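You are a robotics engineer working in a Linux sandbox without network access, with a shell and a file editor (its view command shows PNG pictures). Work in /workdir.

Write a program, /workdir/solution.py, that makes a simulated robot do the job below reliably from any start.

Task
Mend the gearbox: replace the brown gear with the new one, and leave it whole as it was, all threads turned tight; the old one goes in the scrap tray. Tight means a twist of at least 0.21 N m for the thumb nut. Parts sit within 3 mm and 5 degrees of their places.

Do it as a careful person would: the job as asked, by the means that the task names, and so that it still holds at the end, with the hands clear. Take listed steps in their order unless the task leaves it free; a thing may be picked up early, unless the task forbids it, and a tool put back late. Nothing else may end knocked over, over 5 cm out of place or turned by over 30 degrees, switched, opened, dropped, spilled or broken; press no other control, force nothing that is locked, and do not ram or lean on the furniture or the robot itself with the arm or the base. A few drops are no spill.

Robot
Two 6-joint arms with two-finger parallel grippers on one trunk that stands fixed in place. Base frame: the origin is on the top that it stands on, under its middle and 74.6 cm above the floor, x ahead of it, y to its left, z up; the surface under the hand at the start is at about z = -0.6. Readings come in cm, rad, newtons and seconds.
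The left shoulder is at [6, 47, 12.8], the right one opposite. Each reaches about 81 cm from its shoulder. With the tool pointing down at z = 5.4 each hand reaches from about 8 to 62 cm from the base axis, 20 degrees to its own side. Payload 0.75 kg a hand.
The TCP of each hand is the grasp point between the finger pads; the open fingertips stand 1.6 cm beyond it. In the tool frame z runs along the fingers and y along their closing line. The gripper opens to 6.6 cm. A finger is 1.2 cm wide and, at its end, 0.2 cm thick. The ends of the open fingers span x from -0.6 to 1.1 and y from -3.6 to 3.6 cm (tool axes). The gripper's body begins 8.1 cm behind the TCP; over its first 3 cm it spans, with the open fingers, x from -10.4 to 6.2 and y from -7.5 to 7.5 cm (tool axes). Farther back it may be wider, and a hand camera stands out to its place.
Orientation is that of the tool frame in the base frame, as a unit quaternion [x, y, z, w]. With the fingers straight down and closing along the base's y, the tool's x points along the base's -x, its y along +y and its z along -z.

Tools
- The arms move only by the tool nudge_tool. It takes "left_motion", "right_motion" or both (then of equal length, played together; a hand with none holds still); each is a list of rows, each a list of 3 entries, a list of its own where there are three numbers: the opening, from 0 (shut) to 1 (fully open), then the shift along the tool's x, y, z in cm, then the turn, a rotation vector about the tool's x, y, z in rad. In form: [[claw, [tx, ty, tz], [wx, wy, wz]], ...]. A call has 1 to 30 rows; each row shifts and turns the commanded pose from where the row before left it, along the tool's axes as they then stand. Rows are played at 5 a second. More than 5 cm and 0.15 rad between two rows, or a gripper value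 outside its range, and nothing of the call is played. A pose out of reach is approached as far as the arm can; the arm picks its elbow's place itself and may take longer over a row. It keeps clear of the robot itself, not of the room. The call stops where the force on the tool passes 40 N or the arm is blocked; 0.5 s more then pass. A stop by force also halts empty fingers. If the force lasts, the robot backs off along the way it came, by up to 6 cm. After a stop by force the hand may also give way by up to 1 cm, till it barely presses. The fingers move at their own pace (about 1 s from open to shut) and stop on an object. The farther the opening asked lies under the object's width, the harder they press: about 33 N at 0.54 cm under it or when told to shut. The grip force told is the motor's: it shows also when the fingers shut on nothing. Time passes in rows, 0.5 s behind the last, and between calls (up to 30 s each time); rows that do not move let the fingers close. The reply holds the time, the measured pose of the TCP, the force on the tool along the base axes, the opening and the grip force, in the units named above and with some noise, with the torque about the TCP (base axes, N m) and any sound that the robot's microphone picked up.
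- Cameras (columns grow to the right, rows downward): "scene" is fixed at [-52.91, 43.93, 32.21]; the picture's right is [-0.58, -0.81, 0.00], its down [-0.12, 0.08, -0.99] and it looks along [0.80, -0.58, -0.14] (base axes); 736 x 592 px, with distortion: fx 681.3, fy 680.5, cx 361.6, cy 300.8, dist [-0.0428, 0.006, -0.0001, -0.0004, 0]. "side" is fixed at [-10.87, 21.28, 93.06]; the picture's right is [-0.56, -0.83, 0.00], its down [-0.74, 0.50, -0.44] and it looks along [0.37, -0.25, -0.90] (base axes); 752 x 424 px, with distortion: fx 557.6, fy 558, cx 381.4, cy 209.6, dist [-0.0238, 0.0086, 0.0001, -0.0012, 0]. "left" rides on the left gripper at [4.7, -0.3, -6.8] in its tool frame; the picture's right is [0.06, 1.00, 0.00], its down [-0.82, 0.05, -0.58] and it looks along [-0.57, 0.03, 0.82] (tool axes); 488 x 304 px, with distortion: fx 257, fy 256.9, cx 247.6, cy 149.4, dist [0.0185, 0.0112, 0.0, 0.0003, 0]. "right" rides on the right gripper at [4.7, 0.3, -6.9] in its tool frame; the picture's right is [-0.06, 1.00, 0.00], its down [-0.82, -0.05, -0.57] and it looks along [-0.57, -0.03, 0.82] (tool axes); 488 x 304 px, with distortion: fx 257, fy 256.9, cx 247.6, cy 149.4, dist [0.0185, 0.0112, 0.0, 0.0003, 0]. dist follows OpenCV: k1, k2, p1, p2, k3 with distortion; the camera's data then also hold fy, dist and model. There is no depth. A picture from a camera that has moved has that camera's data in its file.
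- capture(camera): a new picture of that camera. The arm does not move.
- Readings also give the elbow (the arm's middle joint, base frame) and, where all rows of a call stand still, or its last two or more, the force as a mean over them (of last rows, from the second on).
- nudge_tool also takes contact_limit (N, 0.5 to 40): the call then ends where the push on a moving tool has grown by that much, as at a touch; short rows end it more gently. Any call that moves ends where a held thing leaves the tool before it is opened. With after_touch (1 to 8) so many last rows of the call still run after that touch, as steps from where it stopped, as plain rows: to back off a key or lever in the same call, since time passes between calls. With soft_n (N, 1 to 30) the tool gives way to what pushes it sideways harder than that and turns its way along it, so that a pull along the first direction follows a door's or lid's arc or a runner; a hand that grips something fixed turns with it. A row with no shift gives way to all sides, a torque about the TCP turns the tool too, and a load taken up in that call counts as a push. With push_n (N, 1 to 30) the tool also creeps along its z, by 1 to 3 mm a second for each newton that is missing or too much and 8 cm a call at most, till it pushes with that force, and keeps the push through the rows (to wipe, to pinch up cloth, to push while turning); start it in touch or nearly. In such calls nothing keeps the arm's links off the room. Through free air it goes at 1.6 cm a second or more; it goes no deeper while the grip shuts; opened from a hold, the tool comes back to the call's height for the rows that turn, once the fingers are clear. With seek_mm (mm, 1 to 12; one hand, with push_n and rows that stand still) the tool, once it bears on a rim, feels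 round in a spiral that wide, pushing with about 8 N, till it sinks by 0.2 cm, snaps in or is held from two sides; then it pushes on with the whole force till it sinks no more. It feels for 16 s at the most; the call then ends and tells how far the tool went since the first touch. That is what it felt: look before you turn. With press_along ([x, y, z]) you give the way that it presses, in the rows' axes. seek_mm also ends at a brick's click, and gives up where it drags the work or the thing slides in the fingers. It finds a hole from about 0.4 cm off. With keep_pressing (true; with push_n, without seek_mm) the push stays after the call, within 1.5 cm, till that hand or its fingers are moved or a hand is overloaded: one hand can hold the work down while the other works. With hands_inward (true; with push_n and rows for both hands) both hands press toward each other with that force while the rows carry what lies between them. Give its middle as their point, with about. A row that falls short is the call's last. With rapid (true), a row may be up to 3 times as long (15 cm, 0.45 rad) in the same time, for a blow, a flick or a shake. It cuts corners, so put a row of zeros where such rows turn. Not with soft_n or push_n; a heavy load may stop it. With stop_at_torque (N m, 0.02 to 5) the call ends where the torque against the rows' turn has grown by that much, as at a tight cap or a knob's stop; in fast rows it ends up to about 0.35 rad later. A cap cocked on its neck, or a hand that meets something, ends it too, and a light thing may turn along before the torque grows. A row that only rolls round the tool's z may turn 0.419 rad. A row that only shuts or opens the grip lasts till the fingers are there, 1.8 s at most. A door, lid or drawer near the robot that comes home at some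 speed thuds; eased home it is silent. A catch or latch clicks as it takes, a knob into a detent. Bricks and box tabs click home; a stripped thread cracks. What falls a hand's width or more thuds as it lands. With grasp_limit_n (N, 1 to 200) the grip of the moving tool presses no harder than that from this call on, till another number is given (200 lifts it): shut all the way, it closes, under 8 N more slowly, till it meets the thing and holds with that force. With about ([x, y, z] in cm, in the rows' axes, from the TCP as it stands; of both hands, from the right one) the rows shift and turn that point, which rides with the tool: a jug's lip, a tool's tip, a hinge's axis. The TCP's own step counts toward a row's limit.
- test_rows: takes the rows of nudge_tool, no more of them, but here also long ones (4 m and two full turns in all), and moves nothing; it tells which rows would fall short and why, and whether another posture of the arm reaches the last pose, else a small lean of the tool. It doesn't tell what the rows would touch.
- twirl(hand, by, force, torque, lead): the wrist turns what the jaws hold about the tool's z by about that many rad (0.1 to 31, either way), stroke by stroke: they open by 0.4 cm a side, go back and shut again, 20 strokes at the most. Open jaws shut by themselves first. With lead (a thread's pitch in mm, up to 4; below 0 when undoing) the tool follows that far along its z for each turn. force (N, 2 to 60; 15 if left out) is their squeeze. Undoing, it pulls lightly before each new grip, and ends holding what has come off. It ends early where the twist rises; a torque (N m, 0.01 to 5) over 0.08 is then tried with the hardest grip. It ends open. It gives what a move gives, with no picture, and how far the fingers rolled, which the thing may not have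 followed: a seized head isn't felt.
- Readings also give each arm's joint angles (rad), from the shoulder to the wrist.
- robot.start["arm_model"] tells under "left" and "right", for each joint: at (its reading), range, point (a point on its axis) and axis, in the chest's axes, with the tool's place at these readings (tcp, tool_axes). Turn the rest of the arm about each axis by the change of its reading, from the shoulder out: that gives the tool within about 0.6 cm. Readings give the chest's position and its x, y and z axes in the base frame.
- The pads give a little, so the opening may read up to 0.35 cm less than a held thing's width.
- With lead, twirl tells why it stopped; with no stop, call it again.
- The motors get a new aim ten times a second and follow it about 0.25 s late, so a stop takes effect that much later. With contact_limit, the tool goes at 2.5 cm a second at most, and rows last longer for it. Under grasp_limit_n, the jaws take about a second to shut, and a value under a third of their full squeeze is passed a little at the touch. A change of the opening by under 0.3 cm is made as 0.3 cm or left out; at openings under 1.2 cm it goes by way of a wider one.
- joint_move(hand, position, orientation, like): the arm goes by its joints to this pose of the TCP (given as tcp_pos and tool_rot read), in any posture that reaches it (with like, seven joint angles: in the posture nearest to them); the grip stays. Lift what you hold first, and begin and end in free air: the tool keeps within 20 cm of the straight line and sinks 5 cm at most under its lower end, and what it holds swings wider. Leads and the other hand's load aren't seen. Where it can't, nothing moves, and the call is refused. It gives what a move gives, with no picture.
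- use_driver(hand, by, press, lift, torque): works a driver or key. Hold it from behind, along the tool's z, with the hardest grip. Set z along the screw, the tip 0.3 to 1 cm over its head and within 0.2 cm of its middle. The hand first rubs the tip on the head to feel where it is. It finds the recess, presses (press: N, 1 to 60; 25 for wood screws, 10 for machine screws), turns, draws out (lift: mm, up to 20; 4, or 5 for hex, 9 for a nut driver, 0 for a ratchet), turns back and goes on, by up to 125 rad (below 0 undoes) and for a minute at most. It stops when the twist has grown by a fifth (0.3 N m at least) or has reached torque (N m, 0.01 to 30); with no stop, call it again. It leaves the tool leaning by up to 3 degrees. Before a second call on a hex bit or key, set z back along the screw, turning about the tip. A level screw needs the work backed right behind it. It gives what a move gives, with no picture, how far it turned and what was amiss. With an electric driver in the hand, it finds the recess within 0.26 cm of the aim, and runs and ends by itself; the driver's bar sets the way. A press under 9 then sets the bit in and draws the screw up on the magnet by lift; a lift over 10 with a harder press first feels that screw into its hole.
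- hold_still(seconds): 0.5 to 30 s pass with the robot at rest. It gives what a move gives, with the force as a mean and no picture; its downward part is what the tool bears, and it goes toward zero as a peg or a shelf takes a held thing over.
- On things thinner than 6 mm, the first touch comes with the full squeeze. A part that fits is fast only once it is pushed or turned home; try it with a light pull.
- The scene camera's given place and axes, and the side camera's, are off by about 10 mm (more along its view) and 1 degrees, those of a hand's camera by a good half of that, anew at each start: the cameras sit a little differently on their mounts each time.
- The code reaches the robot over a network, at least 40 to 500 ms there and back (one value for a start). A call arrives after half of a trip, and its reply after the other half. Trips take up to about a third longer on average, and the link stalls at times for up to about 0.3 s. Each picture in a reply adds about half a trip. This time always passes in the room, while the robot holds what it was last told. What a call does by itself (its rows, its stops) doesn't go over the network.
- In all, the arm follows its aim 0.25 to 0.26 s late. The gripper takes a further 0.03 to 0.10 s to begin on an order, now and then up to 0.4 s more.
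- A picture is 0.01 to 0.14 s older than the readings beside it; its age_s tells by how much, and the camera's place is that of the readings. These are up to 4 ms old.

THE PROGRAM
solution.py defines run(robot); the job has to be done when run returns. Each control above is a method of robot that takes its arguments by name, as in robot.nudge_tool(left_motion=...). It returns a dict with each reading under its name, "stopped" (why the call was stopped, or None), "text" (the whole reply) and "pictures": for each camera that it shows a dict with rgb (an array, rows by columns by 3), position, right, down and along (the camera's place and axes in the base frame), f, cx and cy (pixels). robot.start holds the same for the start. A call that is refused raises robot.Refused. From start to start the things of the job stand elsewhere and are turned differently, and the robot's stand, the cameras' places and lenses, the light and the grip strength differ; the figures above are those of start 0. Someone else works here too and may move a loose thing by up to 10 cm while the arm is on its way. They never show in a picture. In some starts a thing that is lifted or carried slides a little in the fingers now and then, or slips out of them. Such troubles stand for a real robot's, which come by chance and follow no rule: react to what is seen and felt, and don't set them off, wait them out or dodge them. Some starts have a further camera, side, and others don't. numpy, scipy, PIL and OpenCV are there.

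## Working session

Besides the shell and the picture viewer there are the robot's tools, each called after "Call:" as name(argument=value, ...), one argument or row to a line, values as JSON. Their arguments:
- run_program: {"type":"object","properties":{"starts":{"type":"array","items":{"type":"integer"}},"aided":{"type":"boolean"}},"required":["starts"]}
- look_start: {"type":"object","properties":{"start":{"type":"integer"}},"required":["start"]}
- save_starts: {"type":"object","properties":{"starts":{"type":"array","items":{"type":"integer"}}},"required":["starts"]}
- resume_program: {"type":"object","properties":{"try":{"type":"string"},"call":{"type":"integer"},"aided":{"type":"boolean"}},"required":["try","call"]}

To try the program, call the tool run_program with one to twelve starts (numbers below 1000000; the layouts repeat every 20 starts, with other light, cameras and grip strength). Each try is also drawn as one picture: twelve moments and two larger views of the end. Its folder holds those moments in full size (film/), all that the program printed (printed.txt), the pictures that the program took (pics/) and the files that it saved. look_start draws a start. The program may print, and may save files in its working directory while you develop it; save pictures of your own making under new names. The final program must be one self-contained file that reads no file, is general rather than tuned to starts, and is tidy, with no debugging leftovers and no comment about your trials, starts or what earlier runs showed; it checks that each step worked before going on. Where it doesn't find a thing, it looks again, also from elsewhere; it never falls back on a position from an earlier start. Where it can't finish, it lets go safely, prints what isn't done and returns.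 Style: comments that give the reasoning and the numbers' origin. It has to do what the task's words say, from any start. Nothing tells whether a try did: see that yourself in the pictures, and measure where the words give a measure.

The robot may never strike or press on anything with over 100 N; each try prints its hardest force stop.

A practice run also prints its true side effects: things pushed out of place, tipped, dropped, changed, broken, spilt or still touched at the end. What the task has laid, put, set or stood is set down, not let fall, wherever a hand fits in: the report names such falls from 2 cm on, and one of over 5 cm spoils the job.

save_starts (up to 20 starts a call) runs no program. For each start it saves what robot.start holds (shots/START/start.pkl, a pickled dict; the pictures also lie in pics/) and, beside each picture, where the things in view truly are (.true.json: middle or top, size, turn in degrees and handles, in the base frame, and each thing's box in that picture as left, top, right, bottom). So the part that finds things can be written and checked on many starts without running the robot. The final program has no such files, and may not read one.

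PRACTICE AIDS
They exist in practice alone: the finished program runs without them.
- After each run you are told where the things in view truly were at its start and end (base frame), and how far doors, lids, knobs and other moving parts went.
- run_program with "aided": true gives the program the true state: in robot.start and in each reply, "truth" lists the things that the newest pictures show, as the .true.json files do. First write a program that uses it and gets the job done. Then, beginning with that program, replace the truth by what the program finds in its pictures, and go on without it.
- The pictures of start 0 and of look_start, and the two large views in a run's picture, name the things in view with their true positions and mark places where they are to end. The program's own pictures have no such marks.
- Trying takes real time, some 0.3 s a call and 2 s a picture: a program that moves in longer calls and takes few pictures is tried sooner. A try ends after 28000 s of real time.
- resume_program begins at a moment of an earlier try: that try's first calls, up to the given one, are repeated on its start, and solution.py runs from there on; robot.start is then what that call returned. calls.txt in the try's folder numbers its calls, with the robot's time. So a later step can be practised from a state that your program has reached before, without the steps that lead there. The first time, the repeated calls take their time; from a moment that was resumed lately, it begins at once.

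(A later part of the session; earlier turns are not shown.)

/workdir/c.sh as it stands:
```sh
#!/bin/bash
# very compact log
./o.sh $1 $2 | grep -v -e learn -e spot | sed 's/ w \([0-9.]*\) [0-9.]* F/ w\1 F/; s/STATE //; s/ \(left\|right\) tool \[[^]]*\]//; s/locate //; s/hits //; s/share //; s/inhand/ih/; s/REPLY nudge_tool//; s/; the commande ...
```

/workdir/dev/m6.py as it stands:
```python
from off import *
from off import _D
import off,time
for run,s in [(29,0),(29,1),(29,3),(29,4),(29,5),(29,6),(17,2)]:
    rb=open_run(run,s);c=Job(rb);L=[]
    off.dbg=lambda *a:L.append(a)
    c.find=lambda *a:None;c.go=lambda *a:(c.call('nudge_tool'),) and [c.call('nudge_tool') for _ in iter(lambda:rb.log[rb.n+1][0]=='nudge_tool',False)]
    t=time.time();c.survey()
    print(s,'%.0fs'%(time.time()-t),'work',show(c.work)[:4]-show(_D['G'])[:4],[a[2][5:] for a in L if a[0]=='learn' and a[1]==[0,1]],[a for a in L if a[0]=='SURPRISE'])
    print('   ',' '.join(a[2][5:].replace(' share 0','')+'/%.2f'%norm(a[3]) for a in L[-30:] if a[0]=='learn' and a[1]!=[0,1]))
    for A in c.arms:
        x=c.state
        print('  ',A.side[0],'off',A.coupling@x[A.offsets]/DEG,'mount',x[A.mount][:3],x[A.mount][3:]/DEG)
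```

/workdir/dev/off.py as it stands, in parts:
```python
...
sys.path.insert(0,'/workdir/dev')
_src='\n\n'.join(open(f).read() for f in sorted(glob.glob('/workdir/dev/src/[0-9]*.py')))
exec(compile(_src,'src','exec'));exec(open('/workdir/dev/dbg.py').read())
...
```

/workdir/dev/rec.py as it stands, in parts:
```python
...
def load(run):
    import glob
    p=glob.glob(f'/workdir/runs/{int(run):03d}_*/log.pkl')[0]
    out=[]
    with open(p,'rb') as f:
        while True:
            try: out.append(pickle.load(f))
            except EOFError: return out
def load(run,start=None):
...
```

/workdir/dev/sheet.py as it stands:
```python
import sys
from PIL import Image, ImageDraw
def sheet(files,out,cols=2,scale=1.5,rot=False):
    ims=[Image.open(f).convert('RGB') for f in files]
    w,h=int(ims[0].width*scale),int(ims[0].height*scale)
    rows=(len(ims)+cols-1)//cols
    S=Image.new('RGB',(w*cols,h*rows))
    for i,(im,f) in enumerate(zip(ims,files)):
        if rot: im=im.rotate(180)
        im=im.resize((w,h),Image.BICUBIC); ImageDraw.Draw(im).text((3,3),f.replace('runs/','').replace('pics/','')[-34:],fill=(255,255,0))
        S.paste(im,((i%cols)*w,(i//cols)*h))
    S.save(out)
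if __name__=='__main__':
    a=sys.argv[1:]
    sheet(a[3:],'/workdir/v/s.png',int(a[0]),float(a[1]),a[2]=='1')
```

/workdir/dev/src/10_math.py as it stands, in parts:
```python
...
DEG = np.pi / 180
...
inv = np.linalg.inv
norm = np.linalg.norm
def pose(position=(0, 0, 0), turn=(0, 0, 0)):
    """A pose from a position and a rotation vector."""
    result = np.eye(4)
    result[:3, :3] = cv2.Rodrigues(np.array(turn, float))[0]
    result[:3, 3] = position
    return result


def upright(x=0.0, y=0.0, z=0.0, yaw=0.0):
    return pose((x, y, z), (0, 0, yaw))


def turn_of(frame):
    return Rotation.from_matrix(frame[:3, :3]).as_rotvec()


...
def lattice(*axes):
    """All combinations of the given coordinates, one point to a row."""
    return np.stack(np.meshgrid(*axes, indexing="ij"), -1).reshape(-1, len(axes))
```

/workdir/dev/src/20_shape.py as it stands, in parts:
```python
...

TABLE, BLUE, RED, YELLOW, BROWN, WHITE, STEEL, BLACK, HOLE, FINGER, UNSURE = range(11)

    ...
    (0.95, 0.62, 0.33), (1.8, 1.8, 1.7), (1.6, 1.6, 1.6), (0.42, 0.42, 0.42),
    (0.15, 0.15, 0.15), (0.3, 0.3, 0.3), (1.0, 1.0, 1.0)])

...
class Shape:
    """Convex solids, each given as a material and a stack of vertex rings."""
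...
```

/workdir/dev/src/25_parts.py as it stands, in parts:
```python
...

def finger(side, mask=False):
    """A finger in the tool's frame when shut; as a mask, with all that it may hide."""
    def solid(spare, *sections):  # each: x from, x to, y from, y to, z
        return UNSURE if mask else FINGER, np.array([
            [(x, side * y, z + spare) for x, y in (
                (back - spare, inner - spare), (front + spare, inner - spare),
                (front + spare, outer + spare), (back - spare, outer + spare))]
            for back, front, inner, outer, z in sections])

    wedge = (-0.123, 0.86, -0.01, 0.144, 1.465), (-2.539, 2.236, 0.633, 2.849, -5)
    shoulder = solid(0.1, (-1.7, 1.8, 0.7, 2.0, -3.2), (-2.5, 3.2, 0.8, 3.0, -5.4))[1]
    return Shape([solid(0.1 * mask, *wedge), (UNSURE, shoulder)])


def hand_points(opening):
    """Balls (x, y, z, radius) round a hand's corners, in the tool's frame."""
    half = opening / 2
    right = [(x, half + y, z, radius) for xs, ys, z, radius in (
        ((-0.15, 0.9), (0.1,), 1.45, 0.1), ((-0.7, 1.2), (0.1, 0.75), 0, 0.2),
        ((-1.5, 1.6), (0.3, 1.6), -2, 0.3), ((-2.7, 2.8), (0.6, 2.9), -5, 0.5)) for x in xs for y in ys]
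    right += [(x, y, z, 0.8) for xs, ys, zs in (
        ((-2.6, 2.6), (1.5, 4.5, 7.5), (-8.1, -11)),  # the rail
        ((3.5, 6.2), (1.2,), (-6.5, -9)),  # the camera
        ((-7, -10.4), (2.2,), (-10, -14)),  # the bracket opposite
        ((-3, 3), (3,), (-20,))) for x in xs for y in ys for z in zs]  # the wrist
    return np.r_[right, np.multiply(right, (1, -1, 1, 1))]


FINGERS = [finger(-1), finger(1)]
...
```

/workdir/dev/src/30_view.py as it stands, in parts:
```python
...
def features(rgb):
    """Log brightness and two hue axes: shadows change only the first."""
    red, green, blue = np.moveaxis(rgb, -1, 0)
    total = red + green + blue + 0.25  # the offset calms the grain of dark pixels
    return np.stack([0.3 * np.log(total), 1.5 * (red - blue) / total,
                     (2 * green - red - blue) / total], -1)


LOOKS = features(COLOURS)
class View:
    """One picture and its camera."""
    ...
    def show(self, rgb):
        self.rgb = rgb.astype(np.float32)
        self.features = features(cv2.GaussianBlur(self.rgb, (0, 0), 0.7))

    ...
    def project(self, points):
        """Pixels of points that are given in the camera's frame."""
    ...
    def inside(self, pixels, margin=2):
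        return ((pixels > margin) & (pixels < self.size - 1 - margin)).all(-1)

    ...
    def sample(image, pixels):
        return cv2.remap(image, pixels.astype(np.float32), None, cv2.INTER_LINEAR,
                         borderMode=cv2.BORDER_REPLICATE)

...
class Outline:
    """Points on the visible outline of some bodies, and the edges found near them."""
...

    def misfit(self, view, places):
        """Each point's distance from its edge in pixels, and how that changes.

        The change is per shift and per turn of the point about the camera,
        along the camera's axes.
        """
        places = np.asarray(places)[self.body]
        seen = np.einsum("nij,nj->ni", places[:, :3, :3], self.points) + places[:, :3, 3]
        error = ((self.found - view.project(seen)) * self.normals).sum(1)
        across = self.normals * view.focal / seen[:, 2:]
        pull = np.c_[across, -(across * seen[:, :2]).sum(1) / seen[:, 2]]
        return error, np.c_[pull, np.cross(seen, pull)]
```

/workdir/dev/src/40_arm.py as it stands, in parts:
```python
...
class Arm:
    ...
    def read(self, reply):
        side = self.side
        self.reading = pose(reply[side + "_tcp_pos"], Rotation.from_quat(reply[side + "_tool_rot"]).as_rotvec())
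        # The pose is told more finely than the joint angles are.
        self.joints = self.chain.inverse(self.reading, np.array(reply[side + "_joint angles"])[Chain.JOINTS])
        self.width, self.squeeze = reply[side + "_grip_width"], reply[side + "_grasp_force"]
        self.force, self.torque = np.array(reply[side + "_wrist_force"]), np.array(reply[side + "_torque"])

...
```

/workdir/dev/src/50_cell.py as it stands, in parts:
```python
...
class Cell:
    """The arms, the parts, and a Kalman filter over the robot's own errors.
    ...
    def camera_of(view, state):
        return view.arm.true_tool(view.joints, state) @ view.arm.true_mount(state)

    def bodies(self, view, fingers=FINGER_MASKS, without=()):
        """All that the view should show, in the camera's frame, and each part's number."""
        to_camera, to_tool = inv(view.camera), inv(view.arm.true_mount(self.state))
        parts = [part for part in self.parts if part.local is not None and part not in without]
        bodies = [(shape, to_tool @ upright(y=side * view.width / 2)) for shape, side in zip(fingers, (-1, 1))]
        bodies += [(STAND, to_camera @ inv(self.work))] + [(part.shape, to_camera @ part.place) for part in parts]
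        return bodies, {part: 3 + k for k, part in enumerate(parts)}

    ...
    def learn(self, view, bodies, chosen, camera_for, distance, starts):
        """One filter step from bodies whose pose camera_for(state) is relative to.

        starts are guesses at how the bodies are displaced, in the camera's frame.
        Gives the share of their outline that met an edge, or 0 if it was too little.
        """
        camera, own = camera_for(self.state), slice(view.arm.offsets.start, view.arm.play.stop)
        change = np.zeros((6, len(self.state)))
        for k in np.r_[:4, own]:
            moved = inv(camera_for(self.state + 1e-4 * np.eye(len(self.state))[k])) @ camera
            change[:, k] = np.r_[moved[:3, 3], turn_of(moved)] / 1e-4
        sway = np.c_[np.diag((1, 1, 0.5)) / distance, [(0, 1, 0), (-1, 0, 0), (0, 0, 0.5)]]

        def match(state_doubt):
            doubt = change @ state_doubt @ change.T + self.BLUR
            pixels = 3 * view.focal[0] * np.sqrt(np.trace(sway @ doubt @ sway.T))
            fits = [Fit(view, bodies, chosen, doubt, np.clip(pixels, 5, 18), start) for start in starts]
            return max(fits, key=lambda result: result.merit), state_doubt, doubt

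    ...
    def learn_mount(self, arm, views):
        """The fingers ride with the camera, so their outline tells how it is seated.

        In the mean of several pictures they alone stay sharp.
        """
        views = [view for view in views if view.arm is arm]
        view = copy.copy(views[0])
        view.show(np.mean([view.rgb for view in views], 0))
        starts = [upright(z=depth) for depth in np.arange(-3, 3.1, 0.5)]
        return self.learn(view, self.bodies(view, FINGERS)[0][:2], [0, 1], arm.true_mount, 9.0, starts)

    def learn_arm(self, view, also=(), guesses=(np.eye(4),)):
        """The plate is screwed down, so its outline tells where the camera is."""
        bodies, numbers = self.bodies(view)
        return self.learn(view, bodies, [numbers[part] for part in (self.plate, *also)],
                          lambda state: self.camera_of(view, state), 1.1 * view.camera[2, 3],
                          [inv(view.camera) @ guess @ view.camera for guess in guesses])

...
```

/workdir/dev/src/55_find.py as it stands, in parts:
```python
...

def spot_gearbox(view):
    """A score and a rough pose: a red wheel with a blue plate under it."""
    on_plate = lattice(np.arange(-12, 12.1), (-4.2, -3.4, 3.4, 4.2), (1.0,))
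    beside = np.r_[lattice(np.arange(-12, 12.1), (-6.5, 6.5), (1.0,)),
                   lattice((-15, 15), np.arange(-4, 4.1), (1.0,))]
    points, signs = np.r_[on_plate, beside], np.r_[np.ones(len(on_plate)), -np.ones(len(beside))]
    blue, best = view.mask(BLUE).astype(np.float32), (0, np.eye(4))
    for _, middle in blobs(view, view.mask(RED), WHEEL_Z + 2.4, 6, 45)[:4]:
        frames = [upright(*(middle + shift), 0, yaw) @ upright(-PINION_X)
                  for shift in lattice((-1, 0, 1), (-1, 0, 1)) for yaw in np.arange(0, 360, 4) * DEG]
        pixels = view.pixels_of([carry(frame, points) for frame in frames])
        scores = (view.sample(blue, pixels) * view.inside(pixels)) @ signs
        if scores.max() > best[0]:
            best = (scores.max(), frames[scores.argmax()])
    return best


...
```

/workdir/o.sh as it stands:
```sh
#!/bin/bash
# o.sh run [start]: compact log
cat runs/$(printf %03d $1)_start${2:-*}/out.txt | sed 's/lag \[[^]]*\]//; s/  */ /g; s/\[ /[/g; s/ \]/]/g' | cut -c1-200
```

View /workdir/v/s.png

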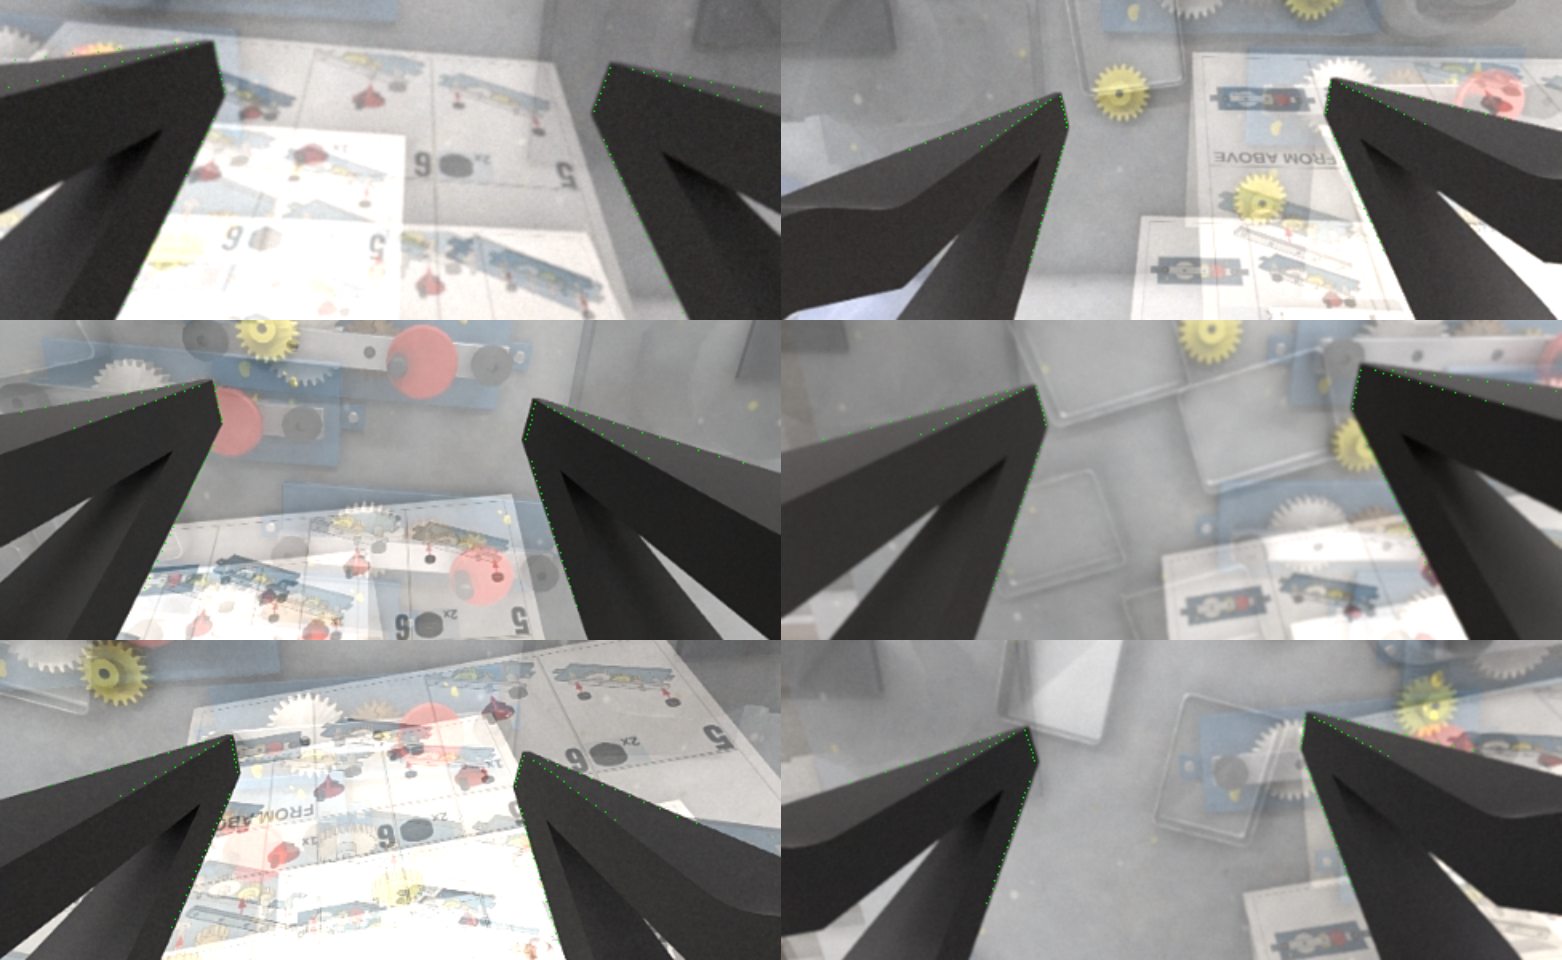

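```bash
cd /workdir/dev; cat ed.py; cat > /tmp/p.py <<'E'
import re
def sub(f,a,b):
    p='/workdir/dev/src/'+f;s=open(p).read();assert s.count(a)==1,(f,a,s.count(a));open(p,'w').write(s.replace(a,b))
def cut(f,a,b,new):
    p='/workdir/dev/src/'+f;s=open(p).read();i=s.index(a);j=s.index(b,i);open(p,'w').write(s[:i]+new+s[j:])
sub('20_shape.py','HOLE, FINGER, UNSURE = range(11)','HOLE, FINGER, SHEEN, UNSURE = range(12)')
sub('20_shape.py','(0.3, 0.3, 0.3), (1.0, 1.0, 1.0)])','(0.25, 0.25, 0.25), (0.52, 0.52, 0.52), (1.0, 1.0, 1.0)])')
cut('25_parts.py','def finger(','def hand_points','''def finger(side, mask=False):
    """A finger in the tool's frame when shut: its dark pad and its lighter front face.

    As a mask it is whole and a millimetre stouter, to cover all that it may hide.
    """
    def solid(material, spare, sections):  # each: x from, x to, y from, y to, z
        return material, np.array([
            [(x, side * y, z + spare) for x, y in (
                (back - spare, inner - spare), (front + spare, inner - spare),
                (front + spare, outer + spare), (back - spare, outer + spare))]
            for back, front, inner, outer, z in sections])

    wedge = (-0.123, 0.86, -0.01, 0.144, 1.465), (-2.539, 2.236, 0.633, 2.849, -5)
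    shoulder = solid(UNSURE, 0.1, [(-1.7, 1.8, 0.7, 2.0, -3.2), (-2.5, 3.2, 0.8, 3.0, -5.4)])
    if mask:
        return Shape([solid(UNSURE, 0.1, wedge), shoulder])
    pad = [(back, front, inner, inner + 0.005, z) for back, front, inner, _, z in wedge]
    face = [(front - 0.005, front, inner + 0.005, outer, z) for _, front, inner, outer, z in wedge]
    return Shape([solid(FINGER, 0, pad), solid(SHEEN, 0, face), shoulder])


''')
sub('30_view.py','''    def misfit(self, view, places):''','''    def seen(self, places):
        """The points in the camera's frame, with the bodies at these places."""
        places = np.asarray(places)[self.body]
        return np.einsum("nij,nj->ni", places[:, :3, :3], self.points) + places[:, :3, 3]

    def misfit(self, view, places):''')
sub('30_view.py','''        places = np.asarray(places)[self.body]
        seen = np.einsum("nij,nj->ni", places[:, :3, :3], self.points) + places[:, :3, 3]
        error =''','''        seen = self.seen(places)
        error =''')
sub('55_find.py','def spot_gearbox(view):','''def spot_fingers(view, fingers):
    """The shift, of all that a camera's seat allows, that lays the fingers best on their edges."""
    outline = Outline(view, fingers, [0, 1], 7)
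    points = outline.seen([place for _, place in fingers])[::2]
    lighter = (outline.normals * np.sign(LOOKS[outline.outer, :1] - LOOKS[outline.inner, :1]))[::2]
    slopes = np.dstack(np.gradient(cv2.GaussianBlur(view.features[..., 0], (0, 0), 1.5))[::-1])
    slopes /= norm(slopes, axis=2, keepdims=True) + 0.015  # a faint edge counts nearly like a strong one
    across, best = np.arange(-1.2, 1.21, 0.08), []  # steps of two pixels
    for depth in np.arange(-3.2, 3.21, 0.16):
        shifts = lattice(across, across, (depth,))
        pixels = view.project(points + shifts[:, None])
        scores = ((view.sample(slopes, pixels) * lighter).sum(2) * view.inside(pixels)).sum(1)
        best.append((scores.max(), *shifts[scores.argmax()]))
    return pose(max(best)[1:])


def spot_gearbox(view):''')
sub('50_cell.py','''        starts = [upright(z=depth) for depth in np.arange(-3, 3.1, 0.5)]
        return self.learn(view, self.bodies(view, FINGERS)[0][:2], [0, 1], arm.true_mount, 9.0, starts)''',
'''        fingers = self.bodies(view, FINGERS)[0][:2]
        return self.learn(view, fingers, [0, 1], arm.true_mount, np.inf, [spot_fingers(view, fingers)])''')
E
python3 /tmp/p.py; grep -n "distance" src/50_cell.py
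```

```text
def sub(p,a,b,n=1):
    p='/workdir/dev/'+p;s=open(p).read();assert a in s,(p,a);open(p,'w').write(s.replace(a,b,n))
def cut(p,a,b,new):
    p='/workdir/dev/'+p;s=open(p).read();i=s.index(a);j=s.index(b,i) if b else len(s);open(p,'w').write(s[:i]+new+s[j:])
89:        return np.min([shape.distance(carry(inv(place), points)) for shape, place in things], 0)
91:    def learn(self, view, bodies, chosen, camera_for, distance, starts):
102:        sway = np.c_[np.diag((1, 1, 0.5)) / distance, [(0, 1, 0), (-1, 0, 0), (0, 0, 0.5)]]
```

```bash
cd /workdir/dev; cat > ed.py <<'E'
def sub(f,a,b):
    p='/workdir/dev/src/'+f;s=open(p).read();assert s.count(a)==1,(f,a,s.count(a));open(p,'w').write(s.replace(a,b))
def cut(f,a,b,new):
    p='/workdir/dev/src/'+f;s=open(p).read();i=s.index(a);j=s.index(b,i) if b else len(s);open(p,'w').write(s[:i]+new+s[j:])
E
python3 - <<'E'
from ed import *
sub('50_cell.py','camera_for, distance, starts):','camera_for, starts, widest=18):')
sub('50_cell.py','''        starts are guesses at how the bodies are displaced, in the camera's frame.
        Gives''','''        starts are guesses at how the bodies are displaced, in the camera's frame;
        edges are sought up to widest pixels from there.
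        Gives''')
sub('50_cell.py','np.diag((1, 1, 0.5)) / distance,','np.diag((0.9, 0.9, 0.45)) / view.camera[2, 3],')
sub('50_cell.py','np.clip(pixels, 5, 18)','np.clip(pixels, 5, widest)')
sub('50_cell.py','arm.true_mount, np.inf, [spot_fingers(view, fingers)])','arm.true_mount, [spot_fingers(view, fingers)], 5)')
sub('50_cell.py','self.camera_of(view, state), 1.1 * view.camera[2, 3],','self.camera_of(view, state),')
E
time python3 m6.py
```

```text
0 8s work [ 0.18 -0.09  0.16  0.7 ] ['533 share 0.77', '611 share 0.78', '533 share 0.76', '602 share 0.77'] []
    412.90/0.05 353.89/0.20 360.87/0.11 432.92/0.08 416.92/0.15 391.94/0.15 267.96/0.09 261.93/0.04 212.80/0.26 169.91/0.08 76.96/0.04 37 share 1.00/0.02 73.87/0.18 13 share 1.00/0.03
   l off [-1.89 -0.01 -0.16  3.59  1.85  1.73] mount [-0.2   0.04 -0.02] [-0.57  0.45  0.06]
   r off [ 0.42  0.16 -0.11  0.14 -1.53 -1.93] mount [-0.11 -0.55  0.28] [-0.59 -0.16  0.68]
1 8s work [-0.6  -0.    0.12 -0.07] ['747 share 0.81', '394 share 0.73', '747 share 0.81', '391 share 0.72'] []
    418.95/0.09 383.95/0.19 337.89/0.12 460.95/0.14 394.89/0.25 439.93/0.24 237.87/0.19 162.93/0.16 176.77/0.38 0.00/0.00 0.00/0.00 70.84/0.11 0.00/0.00 0.00/0.00
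   l off [-1.    0.05  0.31  2.93  2.44 -0.16] mount [-0.17  0.09  2.24] [-0.84 -0.73  0.19]
   r off [-1.25 -0.29  0.1   3.64  2.04 -2.83] mount [-0.53  0.1  -0.91] [-0.64  0.66  0.16]
3 7s work [0.39 0.1  0.1  0.56] ['532 share 0.70', '432 share 0.72', '527 share 0.68', '428 share 0.71'] []
    404.95/0.06 336.89/0.19 312.97/0.11 420.97/0.33 418.93/0.11 391.96/0.16 239.95/0.06 168.88/0.10 0.00/0.00 0.00/0.00 183.94/0.12 0.00/0.00 0.00/0.00 56.93/0.10
   l off [ 0.79 -0.26  0.2  -3.55 -0.4  -6.24] mount [0.4  0.24 0.38] [-0.39  0.43 -0.27]
   r off [ 0.6   0.41  0.23 -2.02 -0.58 -3.17] mount [ 0.02  0.16 -0.52] [-1.09 -0.03  0.48]
4 8s work [ 0.95 -0.26  0.2  -0.02] ['631 share 0.78', '587 share 0.72', '636 share 0.79', '595 share 0.73'] []
    331.86/0.05 332.88/0.09 259.74/0.21 446.96/0.14 434.96/0.16 387.96/0.21 327.95/0.05 203.94/0.09 228.87/0.06 184.88/0.07 138.76/0.18 146.81/0.12 16.96/0.06 67.85/0.06
   l off [-0.23  0.14 -0.26  0.82 -2.58 -0.14] mount [0.48 0.15 0.55] [-0.84 -0.11  0.13]
   r off [-0.65  0.66 -0.94  0.67  0.52 -3.57] mount [-0.42  0.36  0.76] [-1.01  0.1   0.47]
5 8s work [-0.04  0.25  0.05  0.03] ['477 share 0.72', '432 share 0.73', '463 share 0.70', '429 share 0.73'] []
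    404.95/0.03 332.92/0.08 346.97/0.17 440.92/0.25 426.95/0.13 368.88/0.10 277.96/0.07 185.80/0.18 140.88/0.08 78.99/0.02 170.93/0.04 95.96/0.08 144.94/0.12 19 share 1.00/0.06
   l off [ 0.82  0.63 -0.45 -3.54  1.44 -3.34] mount [ 0.33 -0.41 -0.33] [-0.79  0.37 -0.12]
   r off [-1.16  0.65 -0.43  2.99  1.27 -1.95] mount [ 0.27  0.09 -0.61] [-1.11  0.04 -0.  ]
6 8s work [ 0.07 -0.12  0.04 -0.11] ['570 share 0.77', '414 share 0.73', '573 share 0.77', '413 share 0.73'] []
    365.93/0.03 350.93/0.14 313.86/0.15 439.96/0.11 428.94/0.13 367.91/0.16 246.90/0.03 259.94/0.23 281.97/0.09 191.85/0.13 108.93/0.04 157.90/0.11 125.94/0.05 0.00/0.00
   l off [-1.01 -0.02 -0.37  2.66  0.61 -2.  ] mount [ 0.32 -0.1   0.12] [-0.85  0.38 -0.44]
   r off [-0.13  0.15  0.15  0.63 -0.13  0.09] mount [ 0.18  0.07 -0.8 ] [-0.85 -0.37  0.46]
2 8s work [ 0.23 -0.43  0.16 -0.56] ['495 share 0.73', '489 share 0.75', '492 share 0.72', '494 share 0.75'] []
    346.88/0.12 321.87/0.15 286.87/0.08 456.95/0.15 409.90/0.28 391.93/0.11 304.90/0.03 245.92/0.15 177.85/0.09 190.92/0.15 72.95/0.19 123.87/0.07 12.92/0.10 0.00/0.00
   l off [ 0.66 -0.29 -0.63  0.41 -1.3  -1.  ] mount [ 0.12 -0.3  -0.28] [ 0.23  1.18 -0.07]
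   r off [-0.85  1.3  -1.1  -0.01  3.82 -1.18] mount [-0.01  0.35 -0.08] [-0.07  0.07  0.25]
real	0m56.872s
user	1m25.647s
sys	0m0.675s
```

```bash
cd /workdir/dev; cat > m8.py <<'E'
from off import *
import pickle,time
D=pickle.load(open('/tmp/mounts.pkl','rb'))
def mk(d,n=7):
    v=View.__new__(View);v.size=np.array([488,304]);v.focal=d['f'];v.centre=d['c'];v.lens=d['lens'];v.show(np.mean(np.array(d['rgbs'][:n],np.float32),0));return v
P0=np.diag(Cell.ARM_DOUBT[11:]**2)
A=[];B=[]
for key,d in list(D.items())[:14]:
    v=mk(d);T=inv(d['mount']);f=[(s,T@upright(y=k*d['w']/2)) for s,k in zip(FINGERS,(-1,1))]
    M=spot_fingers(v,f)
    for it in range(4):
        pl=[M@p for _,p in f];o=Outline(v,[(b[0],p) for b,p in zip(f,pl)],[0,1],3.5)
        cr=(o.outer!=TABLE)
        for _ in range(3):
            e,J=o.misfit(v,[M@p for _,p in f]);w=o.weights*~cr/(1+e**2)**2/.5
            st=np.linalg.solve((J.T*w)@J+inv(P0),(J.T*w)@e-inv(P0)@np.r_[M[:3,3],turn_of(M)]);M=pose(st[:3],st[3:])@M
    e,J=o.misfit(v,[M@p for _,p in f])
    k=cr&(o.inner==FINGER)&(o.weights>.3);dx=J[:,:3]@(M@T)[:3,0];t=(1.465-o.points[:,2])/6.465
    a=np.c_[dx*(1-t),dx*t][k];A.append(a);B.append(e[k])
    print(key,M[:3,3],turn_of(M)/DEG,'sil rms %.2f share %.2f'%(np.median(abs(e[~cr])),(o.weights*(abs(e)<.9))[~cr].mean()),k.sum(),np.linalg.lstsq(a,e[k],rcond=None)[0]*10,t[k].max().round(2) if k.any() else 0)
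print(np.linalg.lstsq(np.concatenate(A),np.concatenate(B),rcond=None)[0]*10)
E
python3 m8.py
```

```text
(29, 0, 'left') [ 0.22 -0.15 -0.05] [-0.05 -0.58 -0.33] sil rms 0.16 share 0.97 140 [ 0.01 -0.89] 0.82
(29, 0, 'right') [ 0.07  0.44 -0.35] [-0.16  0.34 -0.51] sil rms 0.12 share 1.00 158 [ 0.1  -1.06] 0.73
(29, 1, 'left') [ 0.34 -0.32 -2.24] [-0.6  -0.21 -0.48] sil rms 0.21 share 0.95 203 [ 0.39 -1.94] 0.45
(29, 1, 'right') [ 0.48 -0.21  0.84] [-0.03 -0.37  0.08] sil rms 0.19 share 0.97 103 [-0.11 -0.64] 0.87
(29, 3, 'left') [-0.4  -0.35 -0.44] [-0.32 -0.34  0.21] sil rms 0.19 share 0.95 158 [ 0.38 -1.29] 0.71
(29, 3, 'right') [-0.07 -0.25  0.44] [ 0.42  0.25 -0.31] sil rms 0.17 share 0.96 119 [-0.07 -0.61] 0.86
(29, 4, 'left') [-0.47 -0.26 -0.61] [ 0.13  0.15 -0.17] sil rms 0.18 share 0.96 166 [ 0.08 -1.07] 0.64
(29, 4, 'right') [ 0.4  -0.47 -0.83] [ 0.19 -0.09 -0.61] sil rms 0.15 share 0.89 166 [ 0.11 -1.1 ] 0.66
(29, 5, 'left') [-0.3   0.29  0.27] [ 0.1  -0.49 -0.09] sil rms 0.15 share 1.00 134 [ 0.04 -0.85] 0.87
(29, 5, 'right') [-0.32 -0.19  0.52] [0.48 0.2  0.22] sil rms 0.17 share 0.96 112 [-0.1  -0.63] 0.85
(29, 6, 'left') [-0.3  -0.   -0.19] [ 0.2  -0.37  0.29] sil rms 0.16 share 0.97 148 [ 0.1  -1.06] 0.72
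(29, 6, 'right') [-0.19 -0.17  0.73] [ 0.22  0.43 -0.27] sil rms 0.17 share 0.95 112 [-0.17 -0.66] 0.86
(17, 2, 'left') [-0.27  0.28  0.22] [-0.39 -0.35  0.01] sil rms 0.11 share 0.99 141 [ 0.18 -0.97] 0.86
(17, 2, 'right') [ 0.01 -0.45  0.  ] [-0.64 -0.07 -0.14] sil rms 0.18 share 0.94 126 [ 0.11 -0.94] 0.83
[ 0.04 -0.9 ]
```

```bash
cd /workdir/dev; python3 - <<'E'
from ed import *
cut('25_parts.py','    def solid(material, spare, sections)','def hand_points','''    signs = np.array([(-1, -1, 0), (1, -1, 0), (1, 1, 0), (-1, 1, 0)])
    wedge = np.array([[(-0.123, -0.01, 1.465), (0.86, -0.01, 1.465), (0.86, 0.144, 1.465), (-0.123, 0.144, 1.465)],
                      [(-2.539, 0.633, -5), (2.146, 0.633, -5), (2.236, 2.849, -5), (-2.539, 2.849, -5)]])
    solids = [(UNSURE, [signs * (1.85, 0.75, 0) + (0.05, 1.35, -3.1), signs * (2.95, 1.2, 0) + (0.35, 1.9, -5.3)])]
    if mask:
        solids += [(UNSURE, wedge + 0.1 * (signs + (0, 0, 1)))]
    else:
        solids += [(FINGER, wedge[:, [0, 1, 1, 0]] + (signs + 1) * (0, 0.002, 0)),
                   (SHEEN, wedge[:, [1, 1, 2, 2]] + (signs - 1) * (0.002, -0.002, 0))]
    return Shape([(material, np.multiply(rings, (1, side, 1))) for material, rings in solids])


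''')
E
time python3 m6.py | grep -v '^    '
```

```text
0 8s work [ 0.11 -0.1   0.19  0.71] ['656 share 0.94', '744 share 0.95', '656 share 0.93', '734 share 0.93'] []
   l off [-1.58 -0.18 -0.32  3.26  1.77  2.35] mount [-0.14  0.15  0.02] [0.09 0.13 0.29]
   r off [ 0.7  -0.23 -0.   -0.23 -1.83 -1.46] mount [-0.14 -0.44  0.32] [0.13 0.03 0.47]
1 8s work [-0.57 -0.08  0.17 -0.14] ['805 share 0.86', '485 share 0.88', '802 share 0.85', '481 share 0.88'] []
   l off [-0.84 -0.2  -0.03  2.55  2.08 -0.31] mount [-0.28  0.23  2.25] [ 0.01 -0.18  0.27]
   r off [-1.05 -0.27 -0.18  3.25  2.01 -2.29] mount [-0.58  0.22 -0.87] [ 0.05  0.92 -0.04]
3 7s work [0.34 0.08 0.12 0.53] ['584 share 0.75', '527 share 0.87', '656 share 0.84', '518 share 0.86'] []
   l off [ 1.1  -0.17  0.05 -3.98 -0.49 -5.86] mount [0.42 0.35 0.43] [ 0.34  0.29 -0.22]
   r off [ 0.83  0.16  0.21 -2.37 -0.72 -2.73] mount [ 0.    0.26 -0.48] [-0.42  0.08  0.33]
4 8s work [ 0.97 -0.24  0.17 -0.09] ['773 share 0.95', '758 share 0.91', '769 share 0.94', '752 share 0.90'] []
   l off [-0.01 -0.04 -0.34  0.45 -2.77  0.02] mount [0.49 0.26 0.59] [-0.11 -0.22  0.18]
   r off [-0.49  0.31 -0.55  0.35 -0.18 -3.56] mount [-0.38  0.46  0.83] [-0.22 -0.02  0.57]
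5 8s work [-0.12  0.24  0.08 -0.04] ['544 share 0.81', '521 share 0.88', '575 share 0.86', '521 share 0.88'] []
   l off [ 1.14  0.47 -0.41 -3.86  1.22 -2.85] mount [ 0.37 -0.3  -0.3 ] [-0.13  0.15  0.12]
   r off [-0.92  0.22 -0.34  2.69  1.04 -1.43] mount [ 0.23  0.2  -0.56] [-0.47  0.24 -0.19]
6 8s work [ 0.04 -0.13  0.06 -0.15] ['707 share 0.94', '500 share 0.88', '708 share 0.94', '496 share 0.87'] []
   l off [-0.76 -0.27 -0.42  2.33  0.45 -1.63] mount [0.35 0.01 0.17] [-0.17  0.18 -0.29]
   r off [ 0.02 -0.14  0.3   0.35 -0.46  0.48] mount [ 0.15  0.18 -0.77] [-0.21 -0.2   0.27]
2 8s work [ 0.09 -0.41  0.15 -0.51] ['574 share 0.84', '606 share 0.92', '576 share 0.84', '605 share 0.92'] []
   l off [ 1.13  0.04 -0.81  0.03 -0.94  0.06] mount [ 0.33 -0.28 -0.25] [0.37 0.03 0.02]
   r off [-0.55  0.89 -0.74 -0.41  3.3  -0.8 ] mount [-0.04  0.46 -0.03] [0.7  0.22 0.16]
real	0m57.142s
user	1m25.698s
sys	0m0.839s
```

```bash
cd /workdir; for s in 0 1 3 6; do ./c.sh 29 $s | grep ' shut' | awk '{printf "%s ", $3}'; echo; done; ./c.sh 29 3 | grep -B14 TROUBLE | head -50
```

```text
w4.95 w2.68 w2.67 w2.67 w2.67 w2.68 w2.67 w2.68 w2.67 w2.68 w2.68 w2.68 w2.67 w2.68 w2.68 w2.67 w2.68 w2.67 w2.67 w2.55 w2.08 w2.08 w2.08 w2.08 w2.56 w2.67 w2.67 w2.67 w2.68 w2.68 w2.68 w2.68 w2.68 w2.67 w2.68 w2.68 w2.68 w2.68 w2.68 w2.68 w2.68 w2.67 w2.67 w4.95 
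w4.94 w2.68 w2.68 w2.68 w2.66 w2.68 w2.68 w2.66 w2.66 w2.66 w2.68 w2.66 w2.66 w2.68 w2.66 w2.66 w2.66 w2.66 w2.66 w2.54 w2.08 w2.05 w2.54 w2.66 w2.66 w2.66 w2.68 w2.66 w2.66 w2.66 w2.66 w2.68 w2.66 w2.68 w2.66 w2.66 w2.66 w2.66 w2.68 w2.66 w2.68 w4.94 
w4.93 w2.66 w2.66 w2.66 w2.66 w2.66 w2.69 w2.69 w2.66 w2.69 w2.66 w2.66 w2.66 w2.66 w2.69 w2.66 w2.69 w2.66 w2.66 w2.55 w2.06 w2.06 w2.06 w2.06 w2.06 w2.55 w2.66 w2.69 w2.66 w2.66 w2.66 w2.66 w2.66 w2.66 w2.69 w2.66 w2.66 w2.66 w2.66 w2.69 w2.69 w2.66 w2.66 w2.66 w4.93 
w4.95 w2.67 w2.68 w2.67 w2.67 w2.68 w2.67 w2.68 w2.67 w2.67 w2.68 w2.67 w2.67 w2.68 w2.68 w2.67 w2.67 w2.68 w2.68 w2.55 w2.07 w2.08 w1.98 w1.98 w2.55 w2.68 w2.67 w2.67 w2.67 w2.68 w2.68 w2.68 w2.67 w2.68 w2.68 w2.67 w2.67 w2.68 w2.67 w2.68 w2.67 w2.68 w2.68 w4.95 
[327] lifted w2.06 F [0.6 1.3 -4.3] T [-0.09 -0.04 -0.03] part [3.54 13.61 2.18 9.05 0.79] true [3.53 13.58 2.12 153.61 1.]
[329] new gear 152 0.82 [-1.32 0.02 6.67 125.91 0.72] true [-1.24 0.01 6.62 -90.39 1.] ih [-0.34 0. -2.9 135.55 0.66]
[334] settle 5 [0.02 -0.04 0.02] [-0.16 -0.18 0.13]
[335] new gear 151 0.82 [-1.48 0.05 5.04 126.05 0.38] true [-1.44 0.06 5.02 -90.39 0.] ih [-0.34 0. -2.89 135.63 0.64]
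[335] settle 0 [0.02 -0.03 0.01] [-0.27 -0.27 -0.03]
[335] lined up w2.06 F [-0.9 0.5 -4.6] T [-0.05 -0.03 -0.02] part [-1.48 0.05 5.04 126.05 0.38] true [-1.44 0.06 5.02 -90.39 0.]
[336] lower 0 w2.06 F [-0.4 1.3 6.7] T [0.23 -0.05 0.04] part [-1.4 -0.01 4.6 125.9 0.09] true [-1.37 -0.06 4.52 -90.39 1.]
[337] lower 0 w2.06 F [-0.5 -1.1 2.1] T [0.13 0.01 -0.01] part [-1.45 0.01 3.96 126.17 0.27] true [-1.44 0.06 3.92 -89.39 1.]
[338] lower 0 w2.06 F [0.8 0.2 1.7] T [0.09 0.04 -0.04] part [-1.44 -0. 3.28 126.26 0.24] true [-1.46 -0.04 3.22 -89.39 1.]
[339] lower 0 w2.06 F [1.3 0. 2.1] T [0.16 0.05 0.05] part [-1.44 -0.01 2.52 126.01 0.16] true [-1.46 -0.04 2.42 -90.39 1.]
[340] lower 0 w2.06 F [1.6 -0.7 2.1] T [0.13 0.05 -0.05] part [-1.44 0.02 1.93 126.02 0.34] true [-1.46 -0.04 1.92 -90.39 0.]
[341] lower 0 w2.06 F [0.5 -0.2 9.] T [0.23 -0.01 0.05] part [-1.46 -0. 1.42 125.97 0.41] true [-1.46 -0.04 1.42 -89.39 0.]
[342] new gear 73 0.53 [-1.46 -0. 1.44 126.11 0.26] true [-1.46 -0.04 1.42 -89.39 0.] ih [-0.34 0. -2.88 135.76 0.38]
[342] new gear 70 0.47 [-1.45 0.01 1.48 126.05 1.38] true [-1.46 -0.04 1.42 -89.39 0.] ih [-0.33 0.02 -2.83 135.69 1.38]
[342] TROUBLE the new gear does not sit well in the fingers [-1.46 -0.04 1.42 -89.39 0.]
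[342] CHECKPOINT t342
[346] new gear 112 0.63 [-1.44 0. 1.44 126.1 0.4] true [-1.46 -0.04 1.42 -89.39 0.]
[348] new gear 70 0.63 [-1.43 -0.02 1.68 126.1 0.51] true [-1.46 -0.04 1.42 -89.39 0.]
[350] pinion 38 0.68 [-5.48 0.07 1.4 0.1 0.4] true [-5.56 0.01 1.32 -0.39 2.]
[352] large gear 180 0.82 [4.58 0.01 1.45 0.02 0.23] true [4.6 -0.04 1.42 -0.39 0.]
[352] plan new gear left 0.581 225.0 True
[354] new gear 106 0.63 [-1.45 -0.01 1.45 126.06 0.38] true [-1.46 -0.04 1.42 -89.39 0.]
[355] settle 0 [-0.06 0. 0.01] [-0.12 -0.14 0.02]
[356] new gear 110 0.61 [-1.45 0.01 1.46 126.06 0.44] true [-1.46 -0.04 1.42 -89.39 0.]
[357] settle 0 [0.06 -0.01 0.01] [0.11 -0.18 0.23]
[358] shut w2.06 F [0. -0.9 4.3] T [0.08 -0.06 -0.01] part [-1.45 0.01 1.46 126.06 0.44] true [-1.46 -0.04 1.42 -89.39 0.]
[359] new gear 58 0.45 [-1.43 0.04 1.5 126.05 1.75] true [-1.46 -0.04 1.42 -89.39 0.] ih [-0.17 0.04 -2.7 134.94 2.03]
[359] new gear 64 0.48 [-1.41 0.05 1.56 125.98 2.9] true [-1.46 -0.04 1.42 -89.39 0.] ih [-0.15 0.05 -2.64 134.86 3.17]
[359] TROUBLE the new gear does not sit well in the fingers [-1.46 -0.04 1.42 -89.39 0.]
```

```bash
cd /workdir; ./c.sh 29 4 | tail -12; python3 dev/sheet.py 2 1 0 runs/029_start3/v0342.jpg runs/029_start3/v0359.jpg $(ls runs/029_start4/v*.jpg | tail -2)
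```

```text
[19] leaflet 0.354 [4.43 17.16 0. 9.48 0.] [4.27 17.65 0. 11.53 0.]
[32] leaflet 0.418 [4.43 17.89 0. 13.21 0.] [4.27 17.65 0. 11.53 0.]
[32] work [34.44 9.07 -0.26 -91.21 0.] true [33.81 9.39 -0.38 -90.53 0.]
[35] new gear 75 0.56 [14.19 -18.49 0.03 -1.71 1.59] true [14.26 -18.38 -0.02 124.53 0.]
[37] new gear 74 0.55 [14.2 -18.46 0.19 -1.78 1.12] true [14.26 -18.38 -0.02 124.53 0.]
[39] new gear 69 0.53 [14.39 -18.47 0.04 -2.06 1.16] true [14.26 -18.38 -0.02 124.53 0.]
[59] new gear 71 0.53 [14.25 -18.49 0.09 -1.76 1.5] true [14.26 -18.38 -0.02 124.53 0.]
[61] new gear 70 0.53 [14.21 -18.42 0.14 -1.74 1.08] true [14.26 -18.38 -0.02 124.53 0.]
[63] new gear 71 0.54 [14.34 -18.47 0.06 -2.14 1.35] true [14.26 -18.38 -0.02 124.53 0.]
```

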